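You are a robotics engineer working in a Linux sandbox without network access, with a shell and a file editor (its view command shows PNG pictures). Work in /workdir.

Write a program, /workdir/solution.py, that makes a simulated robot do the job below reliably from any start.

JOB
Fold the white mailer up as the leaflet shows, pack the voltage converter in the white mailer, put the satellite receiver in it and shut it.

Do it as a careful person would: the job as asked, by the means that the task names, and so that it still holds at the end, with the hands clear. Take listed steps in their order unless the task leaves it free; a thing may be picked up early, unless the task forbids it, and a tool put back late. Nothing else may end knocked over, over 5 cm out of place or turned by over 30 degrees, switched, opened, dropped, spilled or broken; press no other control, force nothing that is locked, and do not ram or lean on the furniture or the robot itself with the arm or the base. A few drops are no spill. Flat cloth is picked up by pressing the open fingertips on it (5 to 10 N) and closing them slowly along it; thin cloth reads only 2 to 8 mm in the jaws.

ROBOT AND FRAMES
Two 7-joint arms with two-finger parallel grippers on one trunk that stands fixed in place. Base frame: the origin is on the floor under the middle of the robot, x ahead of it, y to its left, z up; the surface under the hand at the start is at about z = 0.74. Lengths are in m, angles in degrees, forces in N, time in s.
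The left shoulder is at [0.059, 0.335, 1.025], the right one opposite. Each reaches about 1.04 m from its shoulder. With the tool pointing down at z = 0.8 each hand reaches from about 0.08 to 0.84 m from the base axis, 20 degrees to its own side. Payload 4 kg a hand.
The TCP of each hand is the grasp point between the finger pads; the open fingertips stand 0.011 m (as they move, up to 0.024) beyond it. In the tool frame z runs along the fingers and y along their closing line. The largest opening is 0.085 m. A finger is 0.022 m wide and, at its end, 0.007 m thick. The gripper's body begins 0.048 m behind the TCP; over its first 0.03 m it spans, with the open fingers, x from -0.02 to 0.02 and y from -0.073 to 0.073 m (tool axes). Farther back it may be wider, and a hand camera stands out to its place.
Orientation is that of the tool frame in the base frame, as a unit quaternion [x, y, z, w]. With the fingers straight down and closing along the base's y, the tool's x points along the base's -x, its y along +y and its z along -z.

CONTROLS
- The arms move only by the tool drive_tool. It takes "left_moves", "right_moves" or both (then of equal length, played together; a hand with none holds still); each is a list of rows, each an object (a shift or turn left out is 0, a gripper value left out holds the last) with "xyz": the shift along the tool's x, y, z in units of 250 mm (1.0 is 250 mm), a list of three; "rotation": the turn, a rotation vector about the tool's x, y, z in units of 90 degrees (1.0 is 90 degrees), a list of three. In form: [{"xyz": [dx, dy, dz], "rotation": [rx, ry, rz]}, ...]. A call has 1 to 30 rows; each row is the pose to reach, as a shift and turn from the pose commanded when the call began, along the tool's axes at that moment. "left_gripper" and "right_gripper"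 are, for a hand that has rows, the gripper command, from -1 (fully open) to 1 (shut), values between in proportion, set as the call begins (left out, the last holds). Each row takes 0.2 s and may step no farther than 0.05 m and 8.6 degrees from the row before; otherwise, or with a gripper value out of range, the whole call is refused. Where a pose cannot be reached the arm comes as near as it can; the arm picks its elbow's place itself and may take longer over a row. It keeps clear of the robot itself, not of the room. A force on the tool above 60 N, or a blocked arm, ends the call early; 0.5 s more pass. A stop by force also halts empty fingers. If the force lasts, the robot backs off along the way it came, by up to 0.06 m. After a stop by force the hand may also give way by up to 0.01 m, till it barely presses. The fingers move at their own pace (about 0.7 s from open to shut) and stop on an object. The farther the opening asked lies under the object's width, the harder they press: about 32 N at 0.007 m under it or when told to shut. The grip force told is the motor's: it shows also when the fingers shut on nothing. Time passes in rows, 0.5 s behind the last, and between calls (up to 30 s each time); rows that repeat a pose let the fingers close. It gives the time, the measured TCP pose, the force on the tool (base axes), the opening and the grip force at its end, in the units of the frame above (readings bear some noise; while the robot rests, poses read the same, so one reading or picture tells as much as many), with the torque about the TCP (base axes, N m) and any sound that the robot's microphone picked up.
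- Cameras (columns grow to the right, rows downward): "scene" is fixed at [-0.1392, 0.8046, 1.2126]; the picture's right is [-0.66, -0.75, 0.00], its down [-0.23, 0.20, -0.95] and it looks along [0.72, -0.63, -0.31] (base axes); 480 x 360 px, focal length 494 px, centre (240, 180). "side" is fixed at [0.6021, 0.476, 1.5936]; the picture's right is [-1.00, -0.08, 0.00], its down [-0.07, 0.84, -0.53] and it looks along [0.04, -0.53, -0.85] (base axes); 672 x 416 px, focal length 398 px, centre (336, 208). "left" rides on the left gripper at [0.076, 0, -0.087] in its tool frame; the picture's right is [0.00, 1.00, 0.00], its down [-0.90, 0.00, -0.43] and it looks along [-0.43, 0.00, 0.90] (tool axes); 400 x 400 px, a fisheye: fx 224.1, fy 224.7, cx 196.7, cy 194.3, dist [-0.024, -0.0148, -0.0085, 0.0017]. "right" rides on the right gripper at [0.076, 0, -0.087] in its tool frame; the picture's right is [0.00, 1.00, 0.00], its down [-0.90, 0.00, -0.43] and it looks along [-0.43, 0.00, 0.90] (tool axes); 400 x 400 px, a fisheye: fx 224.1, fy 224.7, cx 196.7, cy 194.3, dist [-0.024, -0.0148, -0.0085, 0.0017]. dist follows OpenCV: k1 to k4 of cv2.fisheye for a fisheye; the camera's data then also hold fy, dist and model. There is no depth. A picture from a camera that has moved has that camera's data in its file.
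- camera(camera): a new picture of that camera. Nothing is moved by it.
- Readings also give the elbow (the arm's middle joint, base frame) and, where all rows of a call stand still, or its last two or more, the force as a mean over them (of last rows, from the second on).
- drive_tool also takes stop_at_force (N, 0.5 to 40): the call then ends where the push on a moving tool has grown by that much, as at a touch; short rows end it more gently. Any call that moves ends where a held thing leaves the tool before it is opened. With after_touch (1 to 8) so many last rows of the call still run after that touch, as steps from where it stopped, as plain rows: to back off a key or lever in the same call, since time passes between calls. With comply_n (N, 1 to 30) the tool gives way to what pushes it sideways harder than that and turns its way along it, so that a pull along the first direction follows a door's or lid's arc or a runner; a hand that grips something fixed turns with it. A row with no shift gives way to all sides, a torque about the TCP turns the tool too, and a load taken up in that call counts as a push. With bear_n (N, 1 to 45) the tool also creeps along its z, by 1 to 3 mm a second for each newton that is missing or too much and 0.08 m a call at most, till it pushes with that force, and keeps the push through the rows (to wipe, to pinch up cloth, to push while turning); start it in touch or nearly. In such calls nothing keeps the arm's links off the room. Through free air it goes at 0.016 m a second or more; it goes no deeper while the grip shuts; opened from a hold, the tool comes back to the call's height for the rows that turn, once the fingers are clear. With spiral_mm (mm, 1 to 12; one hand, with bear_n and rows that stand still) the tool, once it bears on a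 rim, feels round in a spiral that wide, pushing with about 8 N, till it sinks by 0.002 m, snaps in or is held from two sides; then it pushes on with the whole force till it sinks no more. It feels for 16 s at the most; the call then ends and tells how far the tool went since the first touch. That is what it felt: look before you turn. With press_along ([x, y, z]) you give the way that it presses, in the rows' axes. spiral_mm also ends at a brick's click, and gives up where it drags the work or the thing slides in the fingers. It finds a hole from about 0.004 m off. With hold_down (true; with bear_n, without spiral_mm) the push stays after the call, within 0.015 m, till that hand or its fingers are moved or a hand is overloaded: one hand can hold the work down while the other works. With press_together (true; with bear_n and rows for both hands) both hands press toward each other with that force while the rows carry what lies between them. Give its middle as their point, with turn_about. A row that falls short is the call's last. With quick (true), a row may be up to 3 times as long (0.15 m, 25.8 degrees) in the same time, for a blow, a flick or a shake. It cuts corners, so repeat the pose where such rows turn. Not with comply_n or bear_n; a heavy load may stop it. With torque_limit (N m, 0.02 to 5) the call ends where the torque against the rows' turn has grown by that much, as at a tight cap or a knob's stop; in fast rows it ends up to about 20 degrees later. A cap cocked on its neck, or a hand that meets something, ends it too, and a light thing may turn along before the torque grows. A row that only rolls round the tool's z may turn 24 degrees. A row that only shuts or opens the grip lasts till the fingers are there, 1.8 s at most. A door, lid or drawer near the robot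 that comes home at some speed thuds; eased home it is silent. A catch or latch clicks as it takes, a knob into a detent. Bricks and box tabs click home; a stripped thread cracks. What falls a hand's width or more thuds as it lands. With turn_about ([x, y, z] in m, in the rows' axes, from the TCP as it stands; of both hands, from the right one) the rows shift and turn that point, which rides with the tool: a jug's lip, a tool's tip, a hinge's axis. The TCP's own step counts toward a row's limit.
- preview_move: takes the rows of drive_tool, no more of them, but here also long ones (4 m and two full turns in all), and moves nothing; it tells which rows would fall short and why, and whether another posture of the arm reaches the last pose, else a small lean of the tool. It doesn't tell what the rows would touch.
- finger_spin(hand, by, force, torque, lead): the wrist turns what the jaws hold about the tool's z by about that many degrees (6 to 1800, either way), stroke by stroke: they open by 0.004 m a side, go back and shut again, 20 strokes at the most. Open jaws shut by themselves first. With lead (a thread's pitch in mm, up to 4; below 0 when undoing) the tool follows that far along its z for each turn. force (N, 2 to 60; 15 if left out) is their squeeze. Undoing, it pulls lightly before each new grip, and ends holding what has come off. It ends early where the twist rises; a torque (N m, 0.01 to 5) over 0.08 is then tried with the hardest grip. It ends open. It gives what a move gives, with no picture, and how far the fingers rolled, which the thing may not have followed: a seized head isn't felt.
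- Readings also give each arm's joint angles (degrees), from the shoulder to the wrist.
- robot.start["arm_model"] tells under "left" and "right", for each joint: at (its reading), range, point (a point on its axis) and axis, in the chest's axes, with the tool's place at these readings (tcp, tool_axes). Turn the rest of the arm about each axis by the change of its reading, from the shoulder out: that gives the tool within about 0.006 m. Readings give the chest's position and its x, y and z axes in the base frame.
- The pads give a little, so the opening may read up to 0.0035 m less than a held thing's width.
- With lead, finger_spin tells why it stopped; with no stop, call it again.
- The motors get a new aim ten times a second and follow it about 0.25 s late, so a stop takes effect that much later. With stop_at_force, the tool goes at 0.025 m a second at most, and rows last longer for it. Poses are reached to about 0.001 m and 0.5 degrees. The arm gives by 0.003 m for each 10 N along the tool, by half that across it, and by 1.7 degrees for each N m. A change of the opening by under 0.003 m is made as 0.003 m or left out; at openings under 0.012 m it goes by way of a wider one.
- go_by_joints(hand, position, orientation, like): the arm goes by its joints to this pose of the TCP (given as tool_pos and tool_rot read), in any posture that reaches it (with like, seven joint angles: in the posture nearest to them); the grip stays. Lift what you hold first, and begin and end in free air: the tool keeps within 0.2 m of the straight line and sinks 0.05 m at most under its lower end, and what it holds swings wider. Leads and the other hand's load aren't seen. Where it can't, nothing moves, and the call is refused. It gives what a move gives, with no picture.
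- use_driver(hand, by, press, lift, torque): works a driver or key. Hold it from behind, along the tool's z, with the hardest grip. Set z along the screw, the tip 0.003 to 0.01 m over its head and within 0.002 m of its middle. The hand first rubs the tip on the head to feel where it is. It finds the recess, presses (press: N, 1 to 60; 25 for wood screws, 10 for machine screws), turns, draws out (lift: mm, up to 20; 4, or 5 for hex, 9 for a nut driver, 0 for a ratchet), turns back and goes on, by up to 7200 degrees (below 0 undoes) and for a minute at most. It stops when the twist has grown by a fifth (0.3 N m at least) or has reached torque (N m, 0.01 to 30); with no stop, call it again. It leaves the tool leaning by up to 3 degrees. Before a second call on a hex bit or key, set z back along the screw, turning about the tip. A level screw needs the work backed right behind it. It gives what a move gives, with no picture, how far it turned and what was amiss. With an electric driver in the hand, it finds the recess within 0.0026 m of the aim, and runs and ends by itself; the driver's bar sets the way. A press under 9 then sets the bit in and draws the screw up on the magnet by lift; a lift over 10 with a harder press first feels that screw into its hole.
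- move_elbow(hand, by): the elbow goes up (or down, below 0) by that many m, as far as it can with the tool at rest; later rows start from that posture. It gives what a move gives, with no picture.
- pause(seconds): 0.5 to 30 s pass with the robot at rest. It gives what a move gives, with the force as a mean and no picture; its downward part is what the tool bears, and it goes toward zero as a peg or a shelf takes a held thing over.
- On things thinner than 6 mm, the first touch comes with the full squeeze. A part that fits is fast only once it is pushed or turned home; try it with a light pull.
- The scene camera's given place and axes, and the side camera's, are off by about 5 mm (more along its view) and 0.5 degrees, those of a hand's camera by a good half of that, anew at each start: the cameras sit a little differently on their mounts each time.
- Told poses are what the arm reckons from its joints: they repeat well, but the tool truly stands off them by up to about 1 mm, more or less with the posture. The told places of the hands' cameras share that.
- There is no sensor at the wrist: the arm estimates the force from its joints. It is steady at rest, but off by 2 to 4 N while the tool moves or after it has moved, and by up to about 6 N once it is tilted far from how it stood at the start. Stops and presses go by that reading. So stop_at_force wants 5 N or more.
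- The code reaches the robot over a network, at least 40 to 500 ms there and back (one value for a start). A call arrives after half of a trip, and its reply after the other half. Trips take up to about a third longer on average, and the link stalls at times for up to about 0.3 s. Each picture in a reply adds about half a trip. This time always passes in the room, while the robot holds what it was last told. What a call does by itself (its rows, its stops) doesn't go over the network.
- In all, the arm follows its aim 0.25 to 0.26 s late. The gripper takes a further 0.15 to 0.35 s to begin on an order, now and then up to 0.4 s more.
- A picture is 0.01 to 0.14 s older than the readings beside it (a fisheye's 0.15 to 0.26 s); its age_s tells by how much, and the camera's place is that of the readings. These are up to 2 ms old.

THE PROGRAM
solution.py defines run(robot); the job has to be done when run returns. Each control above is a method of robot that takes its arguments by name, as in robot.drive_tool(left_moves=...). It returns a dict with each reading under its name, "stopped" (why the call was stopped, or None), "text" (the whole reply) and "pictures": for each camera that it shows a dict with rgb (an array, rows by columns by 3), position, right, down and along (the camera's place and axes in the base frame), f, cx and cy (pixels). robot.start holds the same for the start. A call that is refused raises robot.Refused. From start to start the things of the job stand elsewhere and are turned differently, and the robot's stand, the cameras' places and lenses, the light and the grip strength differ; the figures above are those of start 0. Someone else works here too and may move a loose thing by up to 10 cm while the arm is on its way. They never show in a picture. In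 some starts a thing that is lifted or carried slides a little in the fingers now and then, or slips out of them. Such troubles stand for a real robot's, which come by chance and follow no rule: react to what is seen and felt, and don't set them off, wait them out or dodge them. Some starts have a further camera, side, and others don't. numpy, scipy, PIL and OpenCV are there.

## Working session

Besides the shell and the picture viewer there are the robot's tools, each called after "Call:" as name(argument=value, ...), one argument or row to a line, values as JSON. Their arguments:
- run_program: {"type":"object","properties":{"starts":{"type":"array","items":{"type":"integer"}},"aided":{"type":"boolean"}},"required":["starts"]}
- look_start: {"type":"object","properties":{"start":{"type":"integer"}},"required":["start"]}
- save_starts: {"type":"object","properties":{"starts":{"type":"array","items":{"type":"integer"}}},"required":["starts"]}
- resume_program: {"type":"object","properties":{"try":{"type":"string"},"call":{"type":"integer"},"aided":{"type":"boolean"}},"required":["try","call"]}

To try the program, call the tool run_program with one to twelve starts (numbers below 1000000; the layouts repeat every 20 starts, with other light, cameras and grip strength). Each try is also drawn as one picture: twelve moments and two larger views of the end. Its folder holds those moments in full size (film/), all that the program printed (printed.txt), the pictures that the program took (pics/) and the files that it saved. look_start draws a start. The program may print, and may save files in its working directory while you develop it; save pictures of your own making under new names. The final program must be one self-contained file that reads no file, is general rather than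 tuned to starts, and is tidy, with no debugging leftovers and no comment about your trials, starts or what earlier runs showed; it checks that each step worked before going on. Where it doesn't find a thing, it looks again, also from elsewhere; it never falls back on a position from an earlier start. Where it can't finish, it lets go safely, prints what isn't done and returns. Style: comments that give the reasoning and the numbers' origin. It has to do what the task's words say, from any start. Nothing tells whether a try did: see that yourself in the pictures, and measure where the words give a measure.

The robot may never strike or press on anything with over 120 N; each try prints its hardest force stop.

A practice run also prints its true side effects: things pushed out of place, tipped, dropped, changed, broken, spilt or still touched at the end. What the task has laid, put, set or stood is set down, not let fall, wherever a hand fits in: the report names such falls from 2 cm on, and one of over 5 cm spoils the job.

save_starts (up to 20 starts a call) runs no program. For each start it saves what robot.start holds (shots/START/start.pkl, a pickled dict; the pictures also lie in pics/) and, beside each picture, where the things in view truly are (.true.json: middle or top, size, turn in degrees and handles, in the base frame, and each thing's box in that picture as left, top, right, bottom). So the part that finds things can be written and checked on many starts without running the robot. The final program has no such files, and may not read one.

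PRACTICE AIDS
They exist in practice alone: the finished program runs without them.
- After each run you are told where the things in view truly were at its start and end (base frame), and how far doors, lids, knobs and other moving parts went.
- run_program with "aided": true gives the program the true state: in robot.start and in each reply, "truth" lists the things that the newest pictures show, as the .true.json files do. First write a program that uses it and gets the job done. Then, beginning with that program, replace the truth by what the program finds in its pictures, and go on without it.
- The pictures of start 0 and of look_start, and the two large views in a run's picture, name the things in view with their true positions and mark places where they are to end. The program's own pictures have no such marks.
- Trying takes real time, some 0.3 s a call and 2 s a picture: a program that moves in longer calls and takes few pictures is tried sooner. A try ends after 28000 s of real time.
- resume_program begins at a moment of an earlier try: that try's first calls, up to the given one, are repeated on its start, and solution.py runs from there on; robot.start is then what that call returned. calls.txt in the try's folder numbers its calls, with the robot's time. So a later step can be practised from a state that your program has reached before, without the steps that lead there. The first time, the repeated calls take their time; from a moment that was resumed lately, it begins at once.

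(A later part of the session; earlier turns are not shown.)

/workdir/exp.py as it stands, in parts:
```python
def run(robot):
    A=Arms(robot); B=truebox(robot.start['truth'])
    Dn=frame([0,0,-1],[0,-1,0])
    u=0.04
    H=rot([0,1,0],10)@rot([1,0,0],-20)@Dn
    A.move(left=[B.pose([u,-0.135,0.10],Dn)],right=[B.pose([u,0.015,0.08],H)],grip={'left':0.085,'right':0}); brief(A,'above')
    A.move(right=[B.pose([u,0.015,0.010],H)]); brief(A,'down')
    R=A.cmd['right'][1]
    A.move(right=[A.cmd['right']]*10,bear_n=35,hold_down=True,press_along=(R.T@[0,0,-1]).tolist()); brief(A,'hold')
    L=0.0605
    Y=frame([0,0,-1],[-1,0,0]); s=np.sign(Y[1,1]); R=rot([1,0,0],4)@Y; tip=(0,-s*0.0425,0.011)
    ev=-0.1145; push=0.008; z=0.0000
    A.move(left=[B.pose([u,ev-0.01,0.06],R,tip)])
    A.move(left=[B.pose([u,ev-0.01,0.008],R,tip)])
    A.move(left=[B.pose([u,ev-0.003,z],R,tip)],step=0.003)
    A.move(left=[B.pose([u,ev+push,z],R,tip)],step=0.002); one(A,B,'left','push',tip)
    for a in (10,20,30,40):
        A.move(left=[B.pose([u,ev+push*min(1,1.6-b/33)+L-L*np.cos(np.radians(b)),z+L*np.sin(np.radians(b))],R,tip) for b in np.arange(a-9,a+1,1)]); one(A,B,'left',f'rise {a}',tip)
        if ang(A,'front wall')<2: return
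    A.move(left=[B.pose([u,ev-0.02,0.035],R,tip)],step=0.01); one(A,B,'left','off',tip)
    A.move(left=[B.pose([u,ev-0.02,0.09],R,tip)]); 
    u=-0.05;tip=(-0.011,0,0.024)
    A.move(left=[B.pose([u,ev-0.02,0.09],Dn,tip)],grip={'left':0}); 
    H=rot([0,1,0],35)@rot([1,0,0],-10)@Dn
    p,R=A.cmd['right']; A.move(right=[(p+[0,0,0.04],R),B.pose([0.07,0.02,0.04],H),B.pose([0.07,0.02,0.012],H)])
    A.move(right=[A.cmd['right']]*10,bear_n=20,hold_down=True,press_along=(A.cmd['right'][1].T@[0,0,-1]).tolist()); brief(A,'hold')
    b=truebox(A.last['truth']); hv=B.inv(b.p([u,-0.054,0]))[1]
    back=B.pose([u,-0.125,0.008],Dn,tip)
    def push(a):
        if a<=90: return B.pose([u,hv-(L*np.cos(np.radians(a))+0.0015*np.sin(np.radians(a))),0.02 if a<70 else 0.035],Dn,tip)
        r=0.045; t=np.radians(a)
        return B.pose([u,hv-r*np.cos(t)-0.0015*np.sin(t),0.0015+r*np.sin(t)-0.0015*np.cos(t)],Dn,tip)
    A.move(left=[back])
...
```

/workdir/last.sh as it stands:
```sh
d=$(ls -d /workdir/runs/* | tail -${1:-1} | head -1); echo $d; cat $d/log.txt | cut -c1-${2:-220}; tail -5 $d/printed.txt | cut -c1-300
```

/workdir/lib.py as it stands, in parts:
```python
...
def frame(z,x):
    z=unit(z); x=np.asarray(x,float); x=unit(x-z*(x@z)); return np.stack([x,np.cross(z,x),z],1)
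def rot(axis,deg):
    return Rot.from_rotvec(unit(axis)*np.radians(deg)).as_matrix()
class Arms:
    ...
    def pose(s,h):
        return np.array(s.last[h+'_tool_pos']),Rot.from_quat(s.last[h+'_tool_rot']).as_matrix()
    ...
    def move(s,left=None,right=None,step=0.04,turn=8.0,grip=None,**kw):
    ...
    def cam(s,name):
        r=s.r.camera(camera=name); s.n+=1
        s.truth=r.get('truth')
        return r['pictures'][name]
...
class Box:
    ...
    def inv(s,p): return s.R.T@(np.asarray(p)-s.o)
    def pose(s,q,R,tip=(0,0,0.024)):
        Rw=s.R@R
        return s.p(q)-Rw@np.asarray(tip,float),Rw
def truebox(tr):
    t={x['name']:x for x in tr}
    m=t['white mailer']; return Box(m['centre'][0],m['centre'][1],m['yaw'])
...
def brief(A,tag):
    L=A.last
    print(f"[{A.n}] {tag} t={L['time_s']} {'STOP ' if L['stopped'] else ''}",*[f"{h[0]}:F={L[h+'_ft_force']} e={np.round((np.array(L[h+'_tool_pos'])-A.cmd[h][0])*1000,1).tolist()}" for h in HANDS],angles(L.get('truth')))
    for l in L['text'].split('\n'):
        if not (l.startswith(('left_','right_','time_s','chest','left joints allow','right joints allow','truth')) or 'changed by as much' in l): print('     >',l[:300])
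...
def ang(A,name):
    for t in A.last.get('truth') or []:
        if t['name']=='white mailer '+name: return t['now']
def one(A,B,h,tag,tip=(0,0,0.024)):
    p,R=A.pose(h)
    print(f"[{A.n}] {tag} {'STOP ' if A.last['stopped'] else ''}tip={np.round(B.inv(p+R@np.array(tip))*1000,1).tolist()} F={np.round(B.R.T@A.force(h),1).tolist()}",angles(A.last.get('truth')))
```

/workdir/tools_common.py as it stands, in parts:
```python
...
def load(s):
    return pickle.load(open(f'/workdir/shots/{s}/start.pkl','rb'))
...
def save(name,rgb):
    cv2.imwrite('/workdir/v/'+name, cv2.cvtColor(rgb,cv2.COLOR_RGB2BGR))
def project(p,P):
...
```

```bash
/workdir/last.sh
```

```text
/workdir/runs/011_start6
[1] above t=3.3  l:F=[-0.5, 0.4, -0.2] e=[0.2, -0.6, -0.1] r:F=[0.6, 0.7, -0.8] e=[0.7, -0.1, 1.1] M[0.382, 0.066, 0.741] -80.0 tilt0
[2] down t=4.3  l:F=[-0.5, 0.1, -0.4] e=[0.2, -0.6, -0.1] r:F=[0.2, 0.1, 0.0] e=[-0.1, -0.1, 0.8] M[0.382, 0.066, 0.741] -80.0 tilt0
[3] hold t=6.8  l:F=[-0.3, 0.4, -0.2] e=[0.1, -0.2, 0.2] r:F=[-5.9, -9.3, 35.6] e=[0.0, 0.0, 0.0] M[0.382, 0.066, 0.741] -80.0 tilt0
[7] push tip=[40.3, -113.0, 0.3] F=[-2.4, -8.3, 6.7] M[0.383, 0.067, 0.741] -80.0 tilt0
[8] rise 10 tip=[39.8, -111.1, 8.9] F=[0.7, -6.0, 0.4] M[0.384, 0.067, 0.741] -80.0 tilt0 FW=7.8
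[9] rise 20 tip=[39.0, -108.5, 18.0] F=[-1.5, -8.0, -1.1] M[0.385, 0.068, 0.741] -80.0 tilt0 FW=16.6
[10] rise 30 tip=[39.6, -100.9, 27.9] F=[0.3, -1.5, -4.4] M[0.385, 0.068, 0.741] -80.0 tilt0 FW=2.3
[11] rise 40 tip=[38.6, -99.7, 32.3] F=[0.0, -5.5, -16.8] M[0.385, 0.068, 0.741] -80.0 tilt0 FW=2.3
[12] off tip=[41.1, -134.0, 34.9] F=[-0.7, -0.5, 1.6] M[0.385, 0.068, 0.741] -80.0 tilt0 FW=2.3
[16] hold t=35.6  l:F=[0.5, -0.1, 1.3] e=[0.6, -0.1, -0.2] r:F=[-1.8, -2.5, 20.3] e=[0.0, 0.0, 0.0] M[0.384, 0.067, 0.741] -80.0 tilt0 FW=2.3
[18] fold 60 tip=[-49.5, -82.3, 20.1] F=[-0.5, 0.7, 0.7] M[0.384, 0.067, 0.741] -80.0 tilt0 FW=2.3
[19] back tip=[-49.9, -125.0, 8.4] F=[-0.8, -0.6, 1.8] M[0.384, 0.067, 0.741] -80.0 tilt0 FW=2.3
[20] fold 90 tip=[-49.4, -52.4, 35.4] F=[-0.1, -0.7, 1.2] M[0.384, 0.067, 0.741] -80.0 tilt0 FW=2.3
[21] back tip=[-50.0, -124.1, 7.8] F=[-0.3, 0.1, 1.6] M[0.384, 0.067, 0.741] -80.0 tilt0 FW=2.3
[22] pause t=51.7  l:F=[0.0, 0.7, 1.6] e=[0.6, -0.0, -0.1] r:F=[-1.6, -2.1, 20.2] e=[0.2, 0.2, 0.0] M[0.384, 0.067, 0.741] -80.0 tilt0 FW=2.3
[23] pause t=67.2  l:F=[0.0, 0.5, 1.7] e=[0.6, -0.0, -0.1] r:F=[-1.7, -2.1, 20.2] e=[0.3, 0.3, 0.0] M[0.384, 0.067, 0.741] -80.0 tilt0 FW=2.3
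[24] fold 120 tip=[-50.2, -30.1, 41.3] F=[-0.3, 0.7, 0.5] M[0.384, 0.068, 0.741] -80.0 tilt0 FW=2.3
[25] back tip=[-49.9, -124.6, 8.1] F=[-0.3, 0.7, 1.2] M[0.384, 0.068, 0.741] -80.0 tilt0 FW=2.3
[26] fold 135 tip=[-49.6, -20.5, 34.1] F=[-0.0, 0.5, 1.4] M[0.384, 0.068, 0.741] -80.0 tilt0 FW=2.3
[27] back tip=[-50.6, -124.3, 7.8] F=[0.5, -1.4, 0.9] M[0.384, 0.068, 0.741] -80.0 tilt0 FW=2.3
[28] fold 150 tip=[-50.3, -13.3, 26.0] F=[0.7, -0.2, 0.9] M[0.384, 0.068, 0.741] -80.0 tilt0 FW=2.3
[29] back tip=[-49.8, -124.6, 8.1] F=[0.2, 0.4, 1.9] M[0.384, 0.068, 0.741] -80.0 tilt0 FW=2.3
```

```bash
cd /workdir; python3 - <<'E'
s=open('exp.py').read()
s=s.replace("H=rot([0,1,0],10)@rot([1,0,0],-20)@Dn","H=rot([0,1,0],40)@frame([0,0,-1],[-1,0,0]); ht=(-0.011,0,0.024)")
s=s.replace("B.pose([u,0.015,0.08],H)","B.pose([u+0.01,0.025,0.08],H,ht)").replace("B.pose([u,0.015,0.010],H)","B.pose([u+0.01,0.025,0.006],H,ht)")
s=s.replace("    H=rot([0,1,0],35)@rot([1,0,0],-10)@Dn\n","")
s=s.replace("B.pose([0.07,0.02,0.04],H),B.pose([0.07,0.02,0.012],H)","B.pose([0.075,0.025,0.04],H,ht),B.pose([0.075,0.025,0.006],H,ht)")
s=s.replace("ang(A,'front wall')<2","ang(A,'front wall')<a/2")
open('exp.py','w').write(s)
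E
cat lib.py exp.py > solution.py
```

```text
(no output)
```

Call:
run_program(
  starts=[6],
  aided=true,
)

```text
start 6: the program ran to its end; ended at 24 s after 11 calls; force stops 0; side effects: pm box is still touched; picture: runs/012_start6/film.png
truly, at the start (base frame, m): white mailer middle [0.382, 0.066, 0.741], turned -80.0 degrees; voltage converter middle [0.53, -0.381, 0.761], turned -14.0 degrees; white mailer inside top [0.386, 0.067, 0.743], turned -80.0 degrees; satellite receiver middle [0.554, -0.289, 0.761], turned -14.0 degrees; small work board middle [0.542, -0.335, 0.746], turned -14.0 degrees; white mailer front wall middle [0.299, 0.052, 0.741], turned to 0.0 degrees (shut 90.0, open 0.0); white mailer right outer wall middle [0.403, -0.056, 0.741], turned to -0.0 degrees (shut 90.0, open 0.0); white mailer back wall middle [0.465, 0.081, 0.741], turned to -0.0 degrees (shut 90.0, open 0.0); white mailer right front ear middle [0.32, -0.06, 0.741], turned to -0.0 degrees (shut 90.0, open 0.0); white mailer right back ear middle [0.483, -0.032, 0.741], turned to 0.0 degrees (shut 90.0, open 0.0); white mailer right wall top middle [0.409, -0.089, 0.741], turned to 0.0 degrees (shut 90.0, open 0.0); white mailer left outer wall middle [0.36, 0.188, 0.741], turned to -0.0 degrees (shut 90.0, open 0.0); white mailer left front ear middle [0.28, 0.164, 0.741], turned to -0.0 degrees (shut 90.0, open 0.0); white mailer right inner wall middle [0.415, -0.122, 0.741], turned to 0.0 degrees (shut 90.0, open 0.0); white mailer left back ear middle [0.444, 0.192, 0.741], turned to 0.0 degrees (shut 90.0, open 0.0); white mailer lid middle [0.547, 0.095, 0.741], turned to -0.0 degrees (shut 90.0, open 0.0)
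truly, at the end (base frame, m): white mailer middle [0.384, 0.067, 0.741], turned -80.0 degrees; voltage converter middle [0.53, -0.381, 0.761], turned -14.0 degrees; white mailer inside top [0.388, 0.068, 0.743], turned -80.0 degrees; satellite receiver middle [0.554, -0.289, 0.761], turned -14.0 degrees; white mailer front wall middle [0.301, 0.053, 0.745], turned to 7.4 degrees (shut 90.0, open 0.0); white mailer right outer wall middle [0.405, -0.055, 0.742], turned to 0.0 degrees (shut 90.0, open 0.0); white mailer right back ear middle [0.485, -0.031, 0.742], turned to 0.0 degrees (shut 90.0, open 0.0); white mailer back wall middle [0.467, 0.081, 0.742], turned to 0.0 degrees (shut 90.0, open 0.0); white mailer right front ear middle [0.321, -0.059, 0.745], turned to 0.0 degrees (shut 90.0, open 0.0); white mailer right wall top middle [0.41, -0.089, 0.742], turned to -0.0 degrees (shut 90.0, open 0.0); white mailer right inner wall middle [0.416, -0.121, 0.742], turned to -0.0 degrees (shut 90.0, open 0.0); white mailer right lid wing middle [0.567, -0.008, 0.742], turned to 0.0 degrees (shut 90.0, open 0.0); white mailer lid middle [0.549, 0.095, 0.742], turned to -0.0 degrees (shut 90.0, open 0.0); white mailer left front ear middle [0.283, 0.165, 0.745], turned to 0.0 degrees (shut 90.0, open 0.0); white mailer left outer wall middle [0.363, 0.189, 0.742], turned to 0.0 degrees (shut 90.0, open 0.0); white mailer left back ear middle [0.447, 0.193, 0.742], turned to 0.0 degrees (shut 90.0, open 0.0)
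truly, parts that move: white mailer front wall turns from 90 (shut) to 0 (open) degrees: 0 at the start, 0 to 26.8 on the way, 7.4 at the end; white mailer right outer wall turns from 90 (shut) to 0 (open) degrees: -0 at the start, -0 to -0 on the way, 0 at the end; white mailer back wall turns from 90 (shut) to 0 (open) degrees: -0 at the start, -0 to -0 on the way, 0 at the end; white mailer right front ear turns from 90 (shut) to 0 (open) degrees: -0 at the start, -0 to -0 on the way, 0 at the end; white mailer right back ear turns from 90 (shut) to 0 (open) degrees: 0 at the start, 0 to 0 on the way, 0 at the end; white mailer right wall top turns from 90 (shut) to 0 (open) degrees: 0 at the start, 0 to 0 on the way, -0 at the end; white mailer left outer wall turns from 90 (shut) to 0 (open) degrees: -0 at the start, -0 to -0 on the way, 0 at the end; white mailer left front ear turns from 90 (shut) to 0 (open) degrees: -0 at the start, -0 to -0 on the way, 0 at the end
```

```bash
/workdir/last.sh
```

```text
/workdir/runs/012_start6
[1] above t=2.8  l:F=[-1.2, -0.9, 0.2] e=[0.0, -0.3, -0.4] r:F=[0.8, 2.5, 0.7] e=[0.2, -0.2, -0.3] M[0.382, 0.066, 0.741] -80.0 tilt0
[2] down t=3.9  l:F=[-1.2, -1.0, -0.3] e=[0.4, 0.1, -0.1] r:F=[0.2, 1.6, -1.4] e=[-0.4, -0.3, 0.0] M[0.382, 0.066, 0.741] -80.0 tilt0
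[3] hold t=6.5  l:F=[-1.2, -1.0, -0.3] e=[0.0, -0.1, 0.0] r:F=[-3.6, -5.4, 35.6] e=[0.0, 0.0, 0.0] M[0.382, 0.066, 0.741] -80.0 tilt0
[7] push tip=[39.7, -114.3, 0.7] F=[-0.5, -11.9, 3.8] M[0.382, 0.066, 0.741] -80.0 tilt0
[8] rise 10 tip=[39.0, -112.1, 8.6] F=[0.2, -11.1, 0.7] M[0.383, 0.067, 0.741] -80.0 tilt0 FW=7.8
[9] rise 20 tip=[38.7, -109.6, 18.8] F=[-2.9, -9.2, -0.2] M[0.384, 0.067, 0.741] -80.0 tilt0 FW=17.5
[10] rise 30 tip=[39.0, -105.5, 28.5] F=[-1.8, -6.4, -0.3] M[0.384, 0.067, 0.741] -80.0 tilt0 FW=26.8
[11] rise 40 tip=[39.8, -97.2, 38.5] F=[0.6, 0.6, 1.3] M[0.384, 0.067, 0.741] -80.0 tilt0 FW=7.4
```

```bash
cd /workdir; python3 - <<'E'
s=open('exp.py').read()
s=s.replace("push*min(1,1.6-b/33)","push*np.cos(np.radians(b))").replace("z+L*np.sin","z+(L-push*0.5)*np.sin").replace("push=0.008","push=0.009")
s=s.replace("for a in (10,20,30,40):","for a in (10,20,30,40,50):")
a=s.index("    u=-0.05;tip")
s=s[:a]+"""    u=-0.04;tip=(0.011,0,0.024); Dn=rot([1,0,0],30)@frame([0,0,-1],[0,1,0])
    A.move(left=[B.pose([u,ev-0.03,0.09],Dn,tip)],grip={'left':0}); 
    p,R=A.cmd['right']; A.move(right=[(p+[0,0,0.03],R),B.pose([0.085,0.025,0.03],H,ht),B.pose([0.085,0.025,0.006],H,ht)])
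    A.move(right=[A.cmd['right']]*8,bear_n=20,hold_down=True,press_along=(A.cmd['right'][1].T@[0,0,-1]).tolist()); brief(A,'hold')
    b=truebox(A.last['truth']); hv=B.inv(b.p([u,-0.054,0]))[1]
    back=B.pose([u,-0.125,0.0125],Dn,tip)
    def push(a):
        r=0.045; t=np.radians(a)
        if a<60: r=0.0125/np.sin(t) ; return B.pose([u,hv-L*np.cos(t)+(L*np.sin(t)-0.0125)*np.tan(np.radians(30)),0.0125],Dn,tip)
        return B.pose([u,hv-r*np.cos(t)-0.0015*np.sin(t),0.0015+r*np.sin(t)-0.0015*np.cos(t)],Dn,tip)
    A.move(left=[back])
    for amax in (60,90,120,135,150,165):
        seq=[a for a in range(45,amax+1,15)]
        A.move(left=[push(a) for a in seq],step=0.008); one(A,B,'left',f'fold {amax}',tip)
        if ang(A,'front wall')<30: return
        A.move(left=[push(a) for a in seq[::-1]]+[back],step=0.02); one(A,B,'left','back',tip)
        if amax in (90,):
            A.last=robot.pause(seconds=5); A.n+=1; brief(A,'pause')
            A.last=robot.pause(seconds=15); A.n+=1; brief(A,'pause')
            A.move(left=[push(a) for a in seq],step=0.008); one(A,B,'left',f'fold {amax}',tip)
            A.last=robot.pause(seconds=15); A.n+=1; brief(A,'hold 15 s')
            A.move(left=[push(a) for a in seq[::-1]]+[back],step=0.02); one(A,B,'left','back',tip)
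    A.cam('scene')
"""
open('exp.py','w').write(s)
E
cat lib.py exp.py > solution.py
```

```text
(no output)
```

Call:
run_program(
  starts=[6],
  aided=true,
)

```text
start 6: the program ran to its end; ended at 38 s after 19 calls; force stops 0; side effects: pm box is still touched; picture: runs/013_start6/film.png
truly, at the start (base frame, m): white mailer middle [0.382, 0.066, 0.741], turned -80.0 degrees; voltage converter middle [0.53, -0.381, 0.761], turned -14.0 degrees; white mailer inside top [0.386, 0.067, 0.743], turned -80.0 degrees; satellite receiver middle [0.554, -0.289, 0.761], turned -14.0 degrees; small work board middle [0.542, -0.335, 0.746], turned -14.0 degrees; white mailer front wall middle [0.299, 0.052, 0.741], turned to 0.0 degrees (shut 90.0, open 0.0); white mailer right outer wall middle [0.403, -0.056, 0.741], turned to -0.0 degrees (shut 90.0, open 0.0); white mailer back wall middle [0.465, 0.081, 0.741], turned to -0.0 degrees (shut 90.0, open 0.0); white mailer right front ear middle [0.32, -0.06, 0.741], turned to -0.0 degrees (shut 90.0, open 0.0); white mailer right back ear middle [0.483, -0.032, 0.741], turned to 0.0 degrees (shut 90.0, open 0.0); white mailer right wall top middle [0.409, -0.089, 0.741], turned to 0.0 degrees (shut 90.0, open 0.0); white mailer left outer wall middle [0.36, 0.188, 0.741], turned to -0.0 degrees (shut 90.0, open 0.0); white mailer left front ear middle [0.28, 0.164, 0.741], turned to -0.0 degrees (shut 90.0, open 0.0); white mailer right inner wall middle [0.415, -0.122, 0.741], turned to 0.0 degrees (shut 90.0, open 0.0); white mailer left back ear middle [0.444, 0.192, 0.741], turned to 0.0 degrees (shut 90.0, open 0.0); white mailer lid middle [0.547, 0.095, 0.741], turned to -0.0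 degrees (shut 90.0, open 0.0)
truly, at the end (base frame, m): white mailer middle [0.384, 0.067, 0.741], turned -80.0 degrees; voltage converter middle [0.53, -0.381, 0.761], turned -14.0 degrees; white mailer inside top [0.388, 0.067, 0.743], turned -80.0 degrees; satellite receiver middle [0.554, -0.289, 0.761], turned -14.0 degrees; white mailer right outer wall middle [0.405, -0.056, 0.742], turned to 0.0 degrees (shut 90.0, open 0.0); white mailer front wall middle [0.302, 0.053, 0.751], turned to 18.2 degrees (shut 90.0, open 0.0); white mailer right back ear middle [0.485, -0.032, 0.742], turned to 0.1 degrees (shut 90.0, open 0.0); white mailer right wall top middle [0.411, -0.089, 0.742], turned to -0.0 degrees (shut 90.0, open 0.0); white mailer left front ear middle [0.284, 0.165, 0.751], turned to 0.0 degrees (shut 90.0, open 0.0); white mailer right inner wall middle [0.416, -0.122, 0.742], turned to -0.0 degrees (shut 90.0, open 0.0); white mailer right front ear middle [0.323, -0.059, 0.751], turned to 0.0 degrees (shut 90.0, open 0.0); white mailer back wall middle [0.467, 0.081, 0.741], turned to 0.0 degrees (shut 90.0, open 0.0); white mailer right lid wing middle [0.567, -0.008, 0.742], turned to 0.0 degrees (shut 90.0, open 0.0); white mailer left outer wall middle [0.363, 0.189, 0.742], turned to 0.1 degrees (shut 90.0, open 0.0); white mailer lid middle [0.549, 0.095, 0.741], turned to 0.0 degrees (shut 90.0, open 0.0); white mailer left wall top middle [0.357, 0.222, 0.742], turned to 0.0 degrees (shut 90.0, open 0.0)
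truly, parts that move: white mailer front wall turns from 90 (shut) to 0 (open) degrees: 0 at the start, 0 to 45 on the way, 18.2 at the end; white mailer right outer wall turns from 90 (shut) to 0 (open) degrees: -0 at the start, -0 to -0 on the way, 0 at the end; white mailer back wall turns from 90 (shut) to 0 (open) degrees: -0 at the start, -0 to -0 on the way, 0 at the end; white mailer right front ear turns from 90 (shut) to 0 (open) degrees: -0 at the start, -0 to -0 on the way, 0 at the end; white mailer right back ear turns from 90 (shut) to 0 (open) degrees: 0 at the start, 0 to 0.1 on the way, 0.1 at the end; white mailer right wall top turns from 90 (shut) to 0 (open) degrees: 0 at the start, 0 to 0 on the way, -0 at the end; white mailer left outer wall turns from 90 (shut) to 0 (open) degrees: -0 at the start, -0 to 0.1 on the way, 0.1 at the end; white mailer left front ear turns from 90 (shut) to 0 (open) degrees: -0 at the start, -0 to -0 on the way, 0 at the end
```

```bash
/workdir/last.sh
```

```text
/workdir/runs/013_start6
[1] above t=2.8  l:F=[-1.2, -0.9, 0.2] e=[0.0, -0.3, -0.4] r:F=[0.8, 2.5, 0.7] e=[0.2, -0.2, -0.3] M[0.382, 0.066, 0.741] -80.0 tilt0
[2] down t=3.9  l:F=[-1.2, -1.0, -0.3] e=[0.4, 0.1, -0.1] r:F=[0.2, 1.6, -1.4] e=[-0.4, -0.3, 0.0] M[0.382, 0.066, 0.741] -80.0 tilt0
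[3] hold t=6.5  l:F=[-1.2, -1.0, -0.3] e=[0.0, -0.1, 0.0] r:F=[-3.6, -5.4, 35.6] e=[0.0, 0.0, 0.0] M[0.382, 0.066, 0.741] -80.0 tilt0
[7] push tip=[39.6, -113.1, 0.7] F=[-0.3, -11.6, 4.8] M[0.383, 0.066, 0.741] -80.0 tilt0
[8] rise 10 tip=[39.0, -111.5, 8.3] F=[-0.9, -11.3, 0.7] M[0.384, 0.067, 0.741] -80.0 tilt0 FW=7.5
[9] rise 20 tip=[38.8, -109.4, 17.0] F=[-2.5, -10.5, -0.3] M[0.384, 0.067, 0.741] -80.0 tilt0 FW=15.7
[10] rise 30 tip=[39.2, -105.6, 26.6] F=[-1.8, -9.9, -0.3] M[0.384, 0.067, 0.741] -80.0 tilt0 FW=25.4
[11] rise 40 tip=[38.9, -99.8, 36.3] F=[-0.5, -9.4, 3.0] M[0.384, 0.067, 0.741] -80.0 tilt0 FW=36.1
[12] rise 50 tip=[38.9, -93.4, 43.6] F=[-1.2, -10.1, 4.6] M[0.385, 0.067, 0.741] -80.0 tilt0 FW=45.0
[13] off tip=[39.9, -133.8, 34.4] F=[0.3, 0.2, 0.7] M[0.385, 0.067, 0.741] -80.0 tilt0 FW=18.2
[17] hold t=35.5  l:F=[1.9, -0.3, 1.7] e=[0.0, -0.1, 0.4] r:F=[0.1, 1.1, 19.5] e=[0.0, 0.0, 0.0] M[0.384, 0.067, 0.741] -80.0 tilt0 FW=18.2
[19] fold 60 tip=[-41.1, -110.1, 12.1] F=[-0.0, 0.9, 1.9] M[0.384, 0.067, 0.741] -80.0 tilt0 FW=18.2
```

```bash
cd /workdir; cat > exp.py <<'E'
def run(robot):
    A=Arms(robot); B=truebox(robot.start['truth']); L=0.0605
    u=-0.04;tip=(0.011,0,0.024); Dn=rot([1,0,0],5)@frame([0,0,-1],[0,1,0])
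    hv=-0.054
    back=B.pose([u,-0.125,0.005],Dn,tip)
    def push(a):
        r=0.045; t=np.radians(a)
        if a<90: return B.pose([u,hv-L*np.cos(t)-0.0015*np.sin(t),max(0.005,L*np.sin(t)-0.015)],Dn,tip)
        return B.pose([u,hv-r*np.cos(t)-0.0015*np.sin(t),0.0015+r*np.sin(t)-0.0015*np.cos(t)],Dn,tip)
    A.move(left=[B.pose([u,-0.135,0.05],Dn,tip),back]); brief(A,'back')
    for amax in (60,90,120,135,150,165):
        seq=[a for a in range(15,amax+1,15)]
        A.move(left=[push(a) for a in seq],step=0.008); one(A,B,'left',f'fold {amax}',tip)
        if ang(A,'front wall')<30: brief(A,'fail'); return
        A.move(left=[push(a) for a in seq[::-1]],step=0.02); one(A,B,'left','back',tip)
        if amax in (90,):
            A.last=robot.pause(seconds=5); A.n+=1; brief(A,'pause')
            A.last=robot.pause(seconds=15); A.n+=1; brief(A,'pause')
            A.move(left=[push(a) for a in seq],step=0.015); one(A,B,'left',f'fold {amax}',tip)
            A.last=robot.pause(seconds=15); A.n+=1; brief(A,'hold 15 s')
            A.move(left=[push(a) for a in seq[::-1]],step=0.02); one(A,B,'left','back',tip)
    A.cam('scene')
E
cat lib.py exp.py > solution.py
```

```text
(no output)
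```

Call:
resume_program(
  try="013_start6",
  call=17,
  aided=true,
)

```text
start 6: the program ran to its end; ended at 37 s after 2 calls; force stops 0; side effects: pm box is still touched; picture: runs/014_start6/film.png
truly, at the start (base frame, m): white mailer middle [0.382, 0.066, 0.741], turned -80.0 degrees; voltage converter middle [0.53, -0.381, 0.761], turned -14.0 degrees; white mailer inside top [0.386, 0.067, 0.743], turned -80.0 degrees; satellite receiver middle [0.554, -0.289, 0.761], turned -14.0 degrees; small work board middle [0.542, -0.335, 0.746], turned -14.0 degrees; white mailer front wall middle [0.299, 0.052, 0.741], turned to 0.0 degrees (shut 90.0, open 0.0); white mailer right outer wall middle [0.403, -0.056, 0.741], turned to -0.0 degrees (shut 90.0, open 0.0); white mailer back wall middle [0.465, 0.081, 0.741], turned to -0.0 degrees (shut 90.0, open 0.0); white mailer right front ear middle [0.32, -0.06, 0.741], turned to -0.0 degrees (shut 90.0, open 0.0); white mailer right back ear middle [0.483, -0.032, 0.741], turned to 0.0 degrees (shut 90.0, open 0.0); white mailer right wall top middle [0.409, -0.089, 0.741], turned to 0.0 degrees (shut 90.0, open 0.0); white mailer left outer wall middle [0.36, 0.188, 0.741], turned to -0.0 degrees (shut 90.0, open 0.0); white mailer left front ear middle [0.28, 0.164, 0.741], turned to -0.0 degrees (shut 90.0, open 0.0); white mailer right inner wall middle [0.415, -0.122, 0.741], turned to 0.0 degrees (shut 90.0, open 0.0); white mailer left back ear middle [0.444, 0.192, 0.741], turned to 0.0 degrees (shut 90.0, open 0.0); white mailer lid middle [0.547, 0.095, 0.741], turned to -0.0 degrees (shut 90.0, open 0.0)
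truly, at the end (base frame, m): white mailer middle [0.384, 0.067, 0.741], turned -80.0 degrees; voltage converter middle [0.53, -0.381, 0.761], turned -14.0 degrees; white mailer inside top [0.388, 0.067, 0.743], turned -80.0 degrees; satellite receiver middle [0.554, -0.289, 0.761], turned -14.0 degrees; white mailer right outer wall middle [0.405, -0.056, 0.742], turned to 0.0 degrees (shut 90.0, open 0.0); white mailer right back ear middle [0.485, -0.032, 0.742], turned to 0.1 degrees (shut 90.0, open 0.0); white mailer right wall top middle [0.411, -0.089, 0.742], turned to -0.0 degrees (shut 90.0, open 0.0); white mailer right inner wall middle [0.416, -0.122, 0.742], turned to -0.0 degrees (shut 90.0, open 0.0); white mailer right front ear middle [0.323, -0.059, 0.751], turned to 0.0 degrees (shut 90.0, open 0.0); white mailer back wall middle [0.467, 0.081, 0.741], turned to 0.0 degrees (shut 90.0, open 0.0); white mailer front wall middle [0.302, 0.053, 0.751], turned to 18.2 degrees (shut 90.0, open 0.0); white mailer left front ear middle [0.284, 0.165, 0.751], turned to 0.0 degrees (shut 90.0, open 0.0); white mailer right lid wing middle [0.567, -0.008, 0.742], turned to 0.0 degrees (shut 90.0, open 0.0); white mailer lid middle [0.549, 0.095, 0.741], turned to 0.0 degrees (shut 90.0, open 0.0); white mailer left outer wall middle [0.363, 0.189, 0.742], turned to 0.1 degrees (shut 90.0, open 0.0); white mailer left back ear middle [0.447, 0.193, 0.742], turned to 0.0 degrees (shut 90.0, open 0.0)
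truly, parts that move: white mailer front wall turns from 90 (shut) to 0 (open) degrees: 0 at the start, 0 to 45 on the way, 18.2 at the end; white mailer right outer wall turns from 90 (shut) to 0 (open) degrees: -0 at the start, -0 to -0 on the way, 0 at the end; white mailer back wall turns from 90 (shut) to 0 (open) degrees: -0 at the start, -0 to -0 on the way, 0 at the end; white mailer right front ear turns from 90 (shut) to 0 (open) degrees: -0 at the start, -0 to -0 on the way, 0 at the end; white mailer right back ear turns from 90 (shut) to 0 (open) degrees: 0 at the start, 0 to 0.1 on the way, 0.1 at the end; white mailer right wall top turns from 90 (shut) to 0 (open) degrees: 0 at the start, 0 to 0 on the way, -0 at the end; white mailer left outer wall turns from 90 (shut) to 0 (open) degrees: -0 at the start, -0 to 0.1 on the way, 0.1 at the end; white mailer left front ear turns from 90 (shut) to 0 (open) degrees: -0 at the start, -0 to -0 on the way, 0 at the end
```

```bash
/workdir/last.sh
```

```text
/workdir/runs/014_start6
[1] back t=36.3  l:F=[1.1, 0.0, 1.4] e=[-26.9, -4.5, 71.1] r:F=[0.1, 1.1, 19.1] e=[0.0, 0.0, 0.0] M[0.384, 0.067, 0.741] -80.0 tilt0 FW=18.2
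     > left hand out of reach, approached as far as the arm can: row 1 (row 1: joint 6, 7 at its end (1 is at the shoulder); short by 0.004 m and 2.0 degrees)
[2] fold 60 tip=[-42.3, -140.5, 84.0] F=[0.7, 0.7, 2.2] M[0.384, 0.067, 0.741] -80.0 tilt0 FW=18.2
[2] fail t=37.3  l:F=[0.8, -0.6, 2.2] e=[-61.8, -8.6, 40.5] r:F=[0.0, 1.1, 19.4] e=[0.0, 0.0, 0.0] M[0.384, 0.067, 0.741] -80.0 tilt0 FW=18.2
     > left hand out of reach, approached as far as the arm can: row 2 (row 2: joint 6, 7 at its end (1 is at the shoulder); short by 0.008 m and 0.0 degrees)
```

```bash
cd /workdir; sed -i 's/u=-0.04;tip=(0.011,0,0.024); Dn=rot(\[1,0,0\],5)@frame(\[0,0,-1\],\[0,1,0\])/u=-0.04;tip=(-0.011,0,0.024); Dn=rot([1,0,0],3)@frame([0,0,-1],[0,-1,0]); A.move(left=[B.pose([u,-0.135,0.08],frame([0,0,-1],[-1,-1,0]),tip)])/' exp.py; cat lib.py exp.py > solution.py
```

```text
(no output)
```

Call:
resume_program(
  try="013_start6",
  call=17,
  aided=true,
)

```text
start 6: the program ran to its end; ended at 119 s after 20 calls; force stops 0; side effects: pm box is still touched; picture: runs/015_start6/film.png
truly, at the start (base frame, m): white mailer middle [0.382, 0.066, 0.741], turned -80.0 degrees; voltage converter middle [0.53, -0.381, 0.761], turned -14.0 degrees; white mailer inside top [0.386, 0.067, 0.743], turned -80.0 degrees; satellite receiver middle [0.554, -0.289, 0.761], turned -14.0 degrees; small work board middle [0.542, -0.335, 0.746], turned -14.0 degrees; white mailer front wall middle [0.299, 0.052, 0.741], turned to 0.0 degrees (shut 90.0, open 0.0); white mailer right outer wall middle [0.403, -0.056, 0.741], turned to -0.0 degrees (shut 90.0, open 0.0); white mailer back wall middle [0.465, 0.081, 0.741], turned to -0.0 degrees (shut 90.0, open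 0.0); white mailer right front ear middle [0.32, -0.06, 0.741], turned to -0.0 degrees (shut 90.0, open 0.0); white mailer right back ear middle [0.483, -0.032, 0.741], turned to 0.0 degrees (shut 90.0, open 0.0); white mailer right wall top middle [0.409, -0.089, 0.741], turned to 0.0 degrees (shut 90.0, open 0.0); white mailer left outer wall middle [0.36, 0.188, 0.741], turned to -0.0 degrees (shut 90.0, open 0.0); white mailer left front ear middle [0.28, 0.164, 0.741], turned to -0.0 degrees (shut 90.0, open 0.0); white mailer right inner wall middle [0.415, -0.122, 0.741], turned to 0.0 degrees (shut 90.0, open 0.0); white mailer left back ear middle [0.444, 0.192, 0.741], turned to 0.0 degrees (shut 90.0, open 0.0); white mailer lid middle [0.547, 0.095, 0.741], turned to -0.0 degrees (shut 90.0, open 0.0)
truly, at the end (base frame, m): white mailer middle [0.401, 0.073, 0.741], turned -90.0 degrees; voltage converter middle [0.53, -0.381, 0.761], turned -14.0 degrees; white mailer inside top [0.405, 0.073, 0.743], turned -90.0 degrees; satellite receiver middle [0.554, -0.289, 0.761], turned -14.0 degrees; white mailer right outer wall middle [0.401, -0.051, 0.742], turned to 0.0 degrees (shut 90.0, open 0.0); white mailer right back ear middle [0.484, -0.04, 0.742], turned to 0.1 degrees (shut 90.0, open 0.0); white mailer front wall middle [0.321, 0.072, 0.758], turned to 33.5 degrees (shut 90.0, open 0.0); white mailer right wall top middle [0.402, -0.085, 0.742], turned to -0.0 degrees (shut 90.0, open 0.0); white mailer right inner wall middle [0.402, -0.118, 0.742], turned to -0.0 degrees (shut 90.0, open 0.0); white mailer right front ear middle [0.323, -0.041, 0.758], turned to 0.0 degrees (shut 90.0, open 0.0); white mailer back wall middle [0.485,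 0.073, 0.742], turned to 0.0 degrees (shut 90.0, open 0.0); white mailer left front ear middle [0.322, 0.186, 0.758], turned to 0.0 degrees (shut 90.0, open 0.0); white mailer right lid wing middle [0.569, -0.03, 0.742], turned to 0.1 degrees (shut 90.0, open 0.0); white mailer lid middle [0.568, 0.074, 0.742], turned to -0.0 degrees (shut 90.0, open 0.0); white mailer left outer wall middle [0.4, 0.197, 0.742], turned to 0.0 degrees (shut 90.0, open 0.0); white mailer left wall top middle [0.4, 0.231, 0.742], turned to -0.0 degrees (shut 90.0, open 0.0)
truly, parts that move: white mailer front wall turns from 90 (shut) to 0 (open) degrees: 0 at the start, 0 to 71.2 on the way, 33.5 at the end; white mailer right outer wall turns from 90 (shut) to 0 (open) degrees: -0 at the start, -0 to 0.1 on the way, 0 at the end; white mailer back wall turns from 90 (shut) to 0 (open) degrees: -0 at the start, -0 to -0 on the way, 0 at the end; white mailer right front ear turns from 90 (shut) to 0 (open) degrees: -0 at the start, -0 to -0 on the way, 0 at the end; white mailer right back ear turns from 90 (shut) to 0 (open) degrees: 0 at the start, 0 to 0.1 on the way, 0.1 at the end; white mailer right wall top turns from 90 (shut) to 0 (open) degrees: 0 at the start, 0 to 0 on the way, -0 at the end; white mailer left outer wall turns from 90 (shut) to 0 (open) degrees: -0 at the start, -0 to 0.1 on the way, 0 at the end; white mailer left front ear turns from 90 (shut) to 0 (open) degrees: -0 at the start, -0 to -0 on the way, 0 at the end
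```

```bash
/workdir/last.sh
```

```text
/workdir/runs/015_start6
[2] back t=42.6  l:F=[0.4, 0.7, 1.0] e=[1.1, -0.2, 0.0] r:F=[0.0, 1.2, 19.3] e=[0.0, 0.0, 0.0] M[0.384, 0.067, 0.741] -80.0 tilt0 FW=18.2
[3] fold 60 tip=[-41.6, -86.5, 37.0] F=[-1.5, -5.1, 0.0] M[0.388, 0.069, 0.742] -83.0 tilt0 FW=51.5
[4] back tip=[-39.7, -111.7, 4.7] F=[-0.5, -0.2, 2.3] M[0.388, 0.069, 0.741] -83.0 tilt0 FW=23.0
[5] fold 90 tip=[-40.7, -56.3, 46.9] F=[-2.9, -3.6, 3.4] M[0.397, 0.072, 0.741] -88.0 tilt0 FW=71.2
[6] back tip=[-39.5, -112.2, 4.8] F=[-0.2, 0.7, 1.0] M[0.397, 0.072, 0.741] -88.0 tilt0 FW=33.6
[7] pause t=56.2  l:F=[0.9, 0.2, 0.7] e=[0.5, 0.2, -0.1] r:F=[2.3, 3.0, 20.2] e=[2.0, 0.8, -0.2] M[0.397, 0.072, 0.741] -88.0 tilt0 FW=33.6
[8] pause t=71.8  l:F=[0.9, 0.1, 0.7] e=[0.5, 0.2, -0.1] r:F=[2.1, 2.9, 19.9] e=[2.0, 0.7, -0.2] M[0.397, 0.072, 0.741] -88.0 tilt0 FW=33.6
[9] fold 90 tip=[-40.0, -54.6, 46.0] F=[0.2, -0.1, -0.7] M[0.401, 0.072, 0.741] -90.0 tilt0 FW=33.6
[10] hold 15 s t=90.1  l:F=[-0.1, -0.2, -0.7] e=[1.0, 0.1, -0.3] r:F=[2.1, -0.2, 20.7] e=[2.4, -1.7, -1.7] M[0.401, 0.073, 0.741] -90.0 tilt0 FW=33.6
[11] back tip=[-39.8, -112.0, 4.6] F=[-0.4, -0.5, 1.9] M[0.401, 0.073, 0.741] -90.0 tilt0 FW=33.6
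[12] fold 120 tip=[-40.2, -32.1, 40.7] F=[-0.2, -0.7, 0.5] M[0.401, 0.073, 0.741] -90.0 tilt0 FW=33.5
[13] back tip=[-39.6, -112.7, 4.9] F=[0.9, 1.4, 0.8] M[0.401, 0.073, 0.741] -90.0 tilt0 FW=33.5
[14] fold 135 tip=[-39.5, -21.9, 34.2] F=[0.8, 0.1, 0.3] M[0.401, 0.073, 0.741] -90.0 tilt0 FW=33.5
[15] back tip=[-40.2, -112.3, 4.8] F=[-0.2, -0.2, 0.1] M[0.401, 0.073, 0.741] -90.0 tilt0 FW=33.5
[16] fold 150 tip=[-39.0, -14.4, 24.7] F=[0.1, 0.1, 0.3] M[0.401, 0.073, 0.741] -90.0 tilt0 FW=33.5
[17] back tip=[-40.4, -112.1, 4.8] F=[0.1, 0.9, 1.5] M[0.401, 0.073, 0.741] -90.0 tilt0 FW=33.5
[18] fold 165 tip=[-39.5, -10.4, 13.9] F=[-0.1, -0.1, 1.3] M[0.401, 0.073, 0.741] -90.0 tilt0 FW=33.5
[19] back tip=[-40.4, -112.4, 5.1] F=[0.2, -1.3, 1.5] M[0.401, 0.073, 0.741] -90.0 tilt0 FW=33.5
```

```bash
cd /workdir; cat > model.py <<'E'
import numpy as np
from scipy.spatial.transform import Rotation as Rot
def rotm(axis,deg): return Rot.from_rotvec(np.asarray(axis,float)/np.linalg.norm(axis)*np.radians(deg)).as_matrix()
def box(c,h,R=np.eye(3)): return (np.array(c,float),np.array(h,float),R)
def link(a,b,hx,ht):
    # a,b (y,z) end points
    a=np.array(a); b=np.array(b); d=b-a; L=np.linalg.norm(d); d=d/L
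    R=np.array([[1,0,0],[0,d[1],d[0]],[0,-d[0],d[1]]])
    m=(a+b)/2
    return box([0,m[0],m[1]],[hx,ht,L/2+ht*0.7],R)
def r2(v,a):
    c,s=np.cos(a),np.sin(a); return np.array([c*v[0]-s*v[1],s*v[0]+c*v[1]])
def grip_angle(w):
    # spring link (0.037,0.044) turns inward
    L=np.hypot(0.037,0.044); a0=np.arctan2(0.044,0.037)
    return np.arccos((0.037-(0.0853-w)/2)/L)-a0
def tip_z(w):
    return 0.011+r2([0.037,0.044],grip_angle(w))[1]-0.044
def hand_boxes(w):
    Z=0.1384; a=grip_angle(w); out={}
    for s,nm in ((1,'+'),(-1,'-')):
        f=lambda p:(s*p[0],p[1]-Z)
        p0=np.array([0.0132,0.0609]); p1=p0+r2([0.037,0.044],a)
        d0=np.array([0.0306,0.0549]); d1=d0+r2([0.0315,-0.0041],a)
        c1=p1+np.array([0.018,-0.0065])
        t=tip_z(w)
        out['pad'+nm]=box([0,s*(w/2+0.0038),t-0.01875],[0.011,0.0038,0.01875])
        out['back'+nm]=link(f(p1+[0.001,0.004]),f(p1+[0.0,0.028]),0.0075,0.0055)
        out['fol'+nm]=link(f(p1),f(c1),0.0135,0.006)
        out['spring'+nm]=link(f(p0),f(p1),0.0195,0.006)
        out['coup'+nm]=link(f(c1),f(d1),0.0115,0.0065)
        out['drv'+nm]=link(f(d0),f(d1),0.009,0.006)
    out['base']=box([0,0,-0.085],[0.03,0.042,0.022])
    out['base2']=box([0,0,-0.125],[0.0375,0.0375,0.022])
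    out['wrist']=box([0,0,-0.215],[0.042,0.042,0.07])
    out['cam']=box([0.083,0,-0.102],[0.017,0.017,0.018],rotm([0,1,0],-25.5))
    out['bracket']=box([0.055,0,-0.122],[0.028,0.01,0.005],rotm([0,1,0],-25.5))
    out['mount']=box([-0.047,0,-0.125],[0.012,0.02,0.02])
    out['vision']=box([0.055,0,-0.165],[0.022,0.047,0.014])
    return out
def corners(b):
    c,h,R=b
    return np.array([c+R@(h*np.array([i,j,k])) for i in (-1,1) for j in (-1,1) for k in (-1,1)])
EDGES=[(i,j) for i in range(8) for j in range(i+1,8) if bin(i^j).count('1')==1]
E
cat > ov.py <<'E'
from tools_common import *
from model import *
def draw(p,pos,q,w,S=5,half=60):
    R=Rot.from_quat(q).as_matrix(); pos=np.array(pos)
    c=project(p,(pos+R@[0.01,0,-0.085])[None])[0]
    M=np.array([[S,0,-(c[0]-half)*S],[0,S,-(c[1]-half)*S]],float)
    im=cv2.warpAffine((255*(p['rgb']/255.)**0.55).astype(np.uint8),M,(2*half*S,2*half*S),flags=cv2.INTER_CUBIC)
    for n,b in hand_boxes(w).items():
        uv=(project(p,corners(b)@R.T+pos)-0.5-(c-half))*S
        for i,j in EDGES: cv2.line(im,tuple(np.round(uv[i]).astype(int)),tuple(np.round(uv[j]).astype(int)),(0,255,0) if n in('cam','bracket','mount','vision') else (255,255,0),1)
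    return cv2.resize(im,(520,520),interpolation=cv2.INTER_AREA)
ims=[]
for i,c,h,half in [(16,'side','left',100),(13,'side','right',100),(14,'side','left',90),(6,'side','left',90),(5,'scene','left',90),(0,'scene','right',70)]:
    s=load(i); ims.append(draw(s['pictures'][c],s[h+'_tool_pos'],s[h+'_tool_rot'],0.0853,half=half))
save('a.png',np.vstack([np.hstack(ims[:3]),np.hstack(ims[3:])]))
E
python3 ov.py
```

```text
(no output)
```

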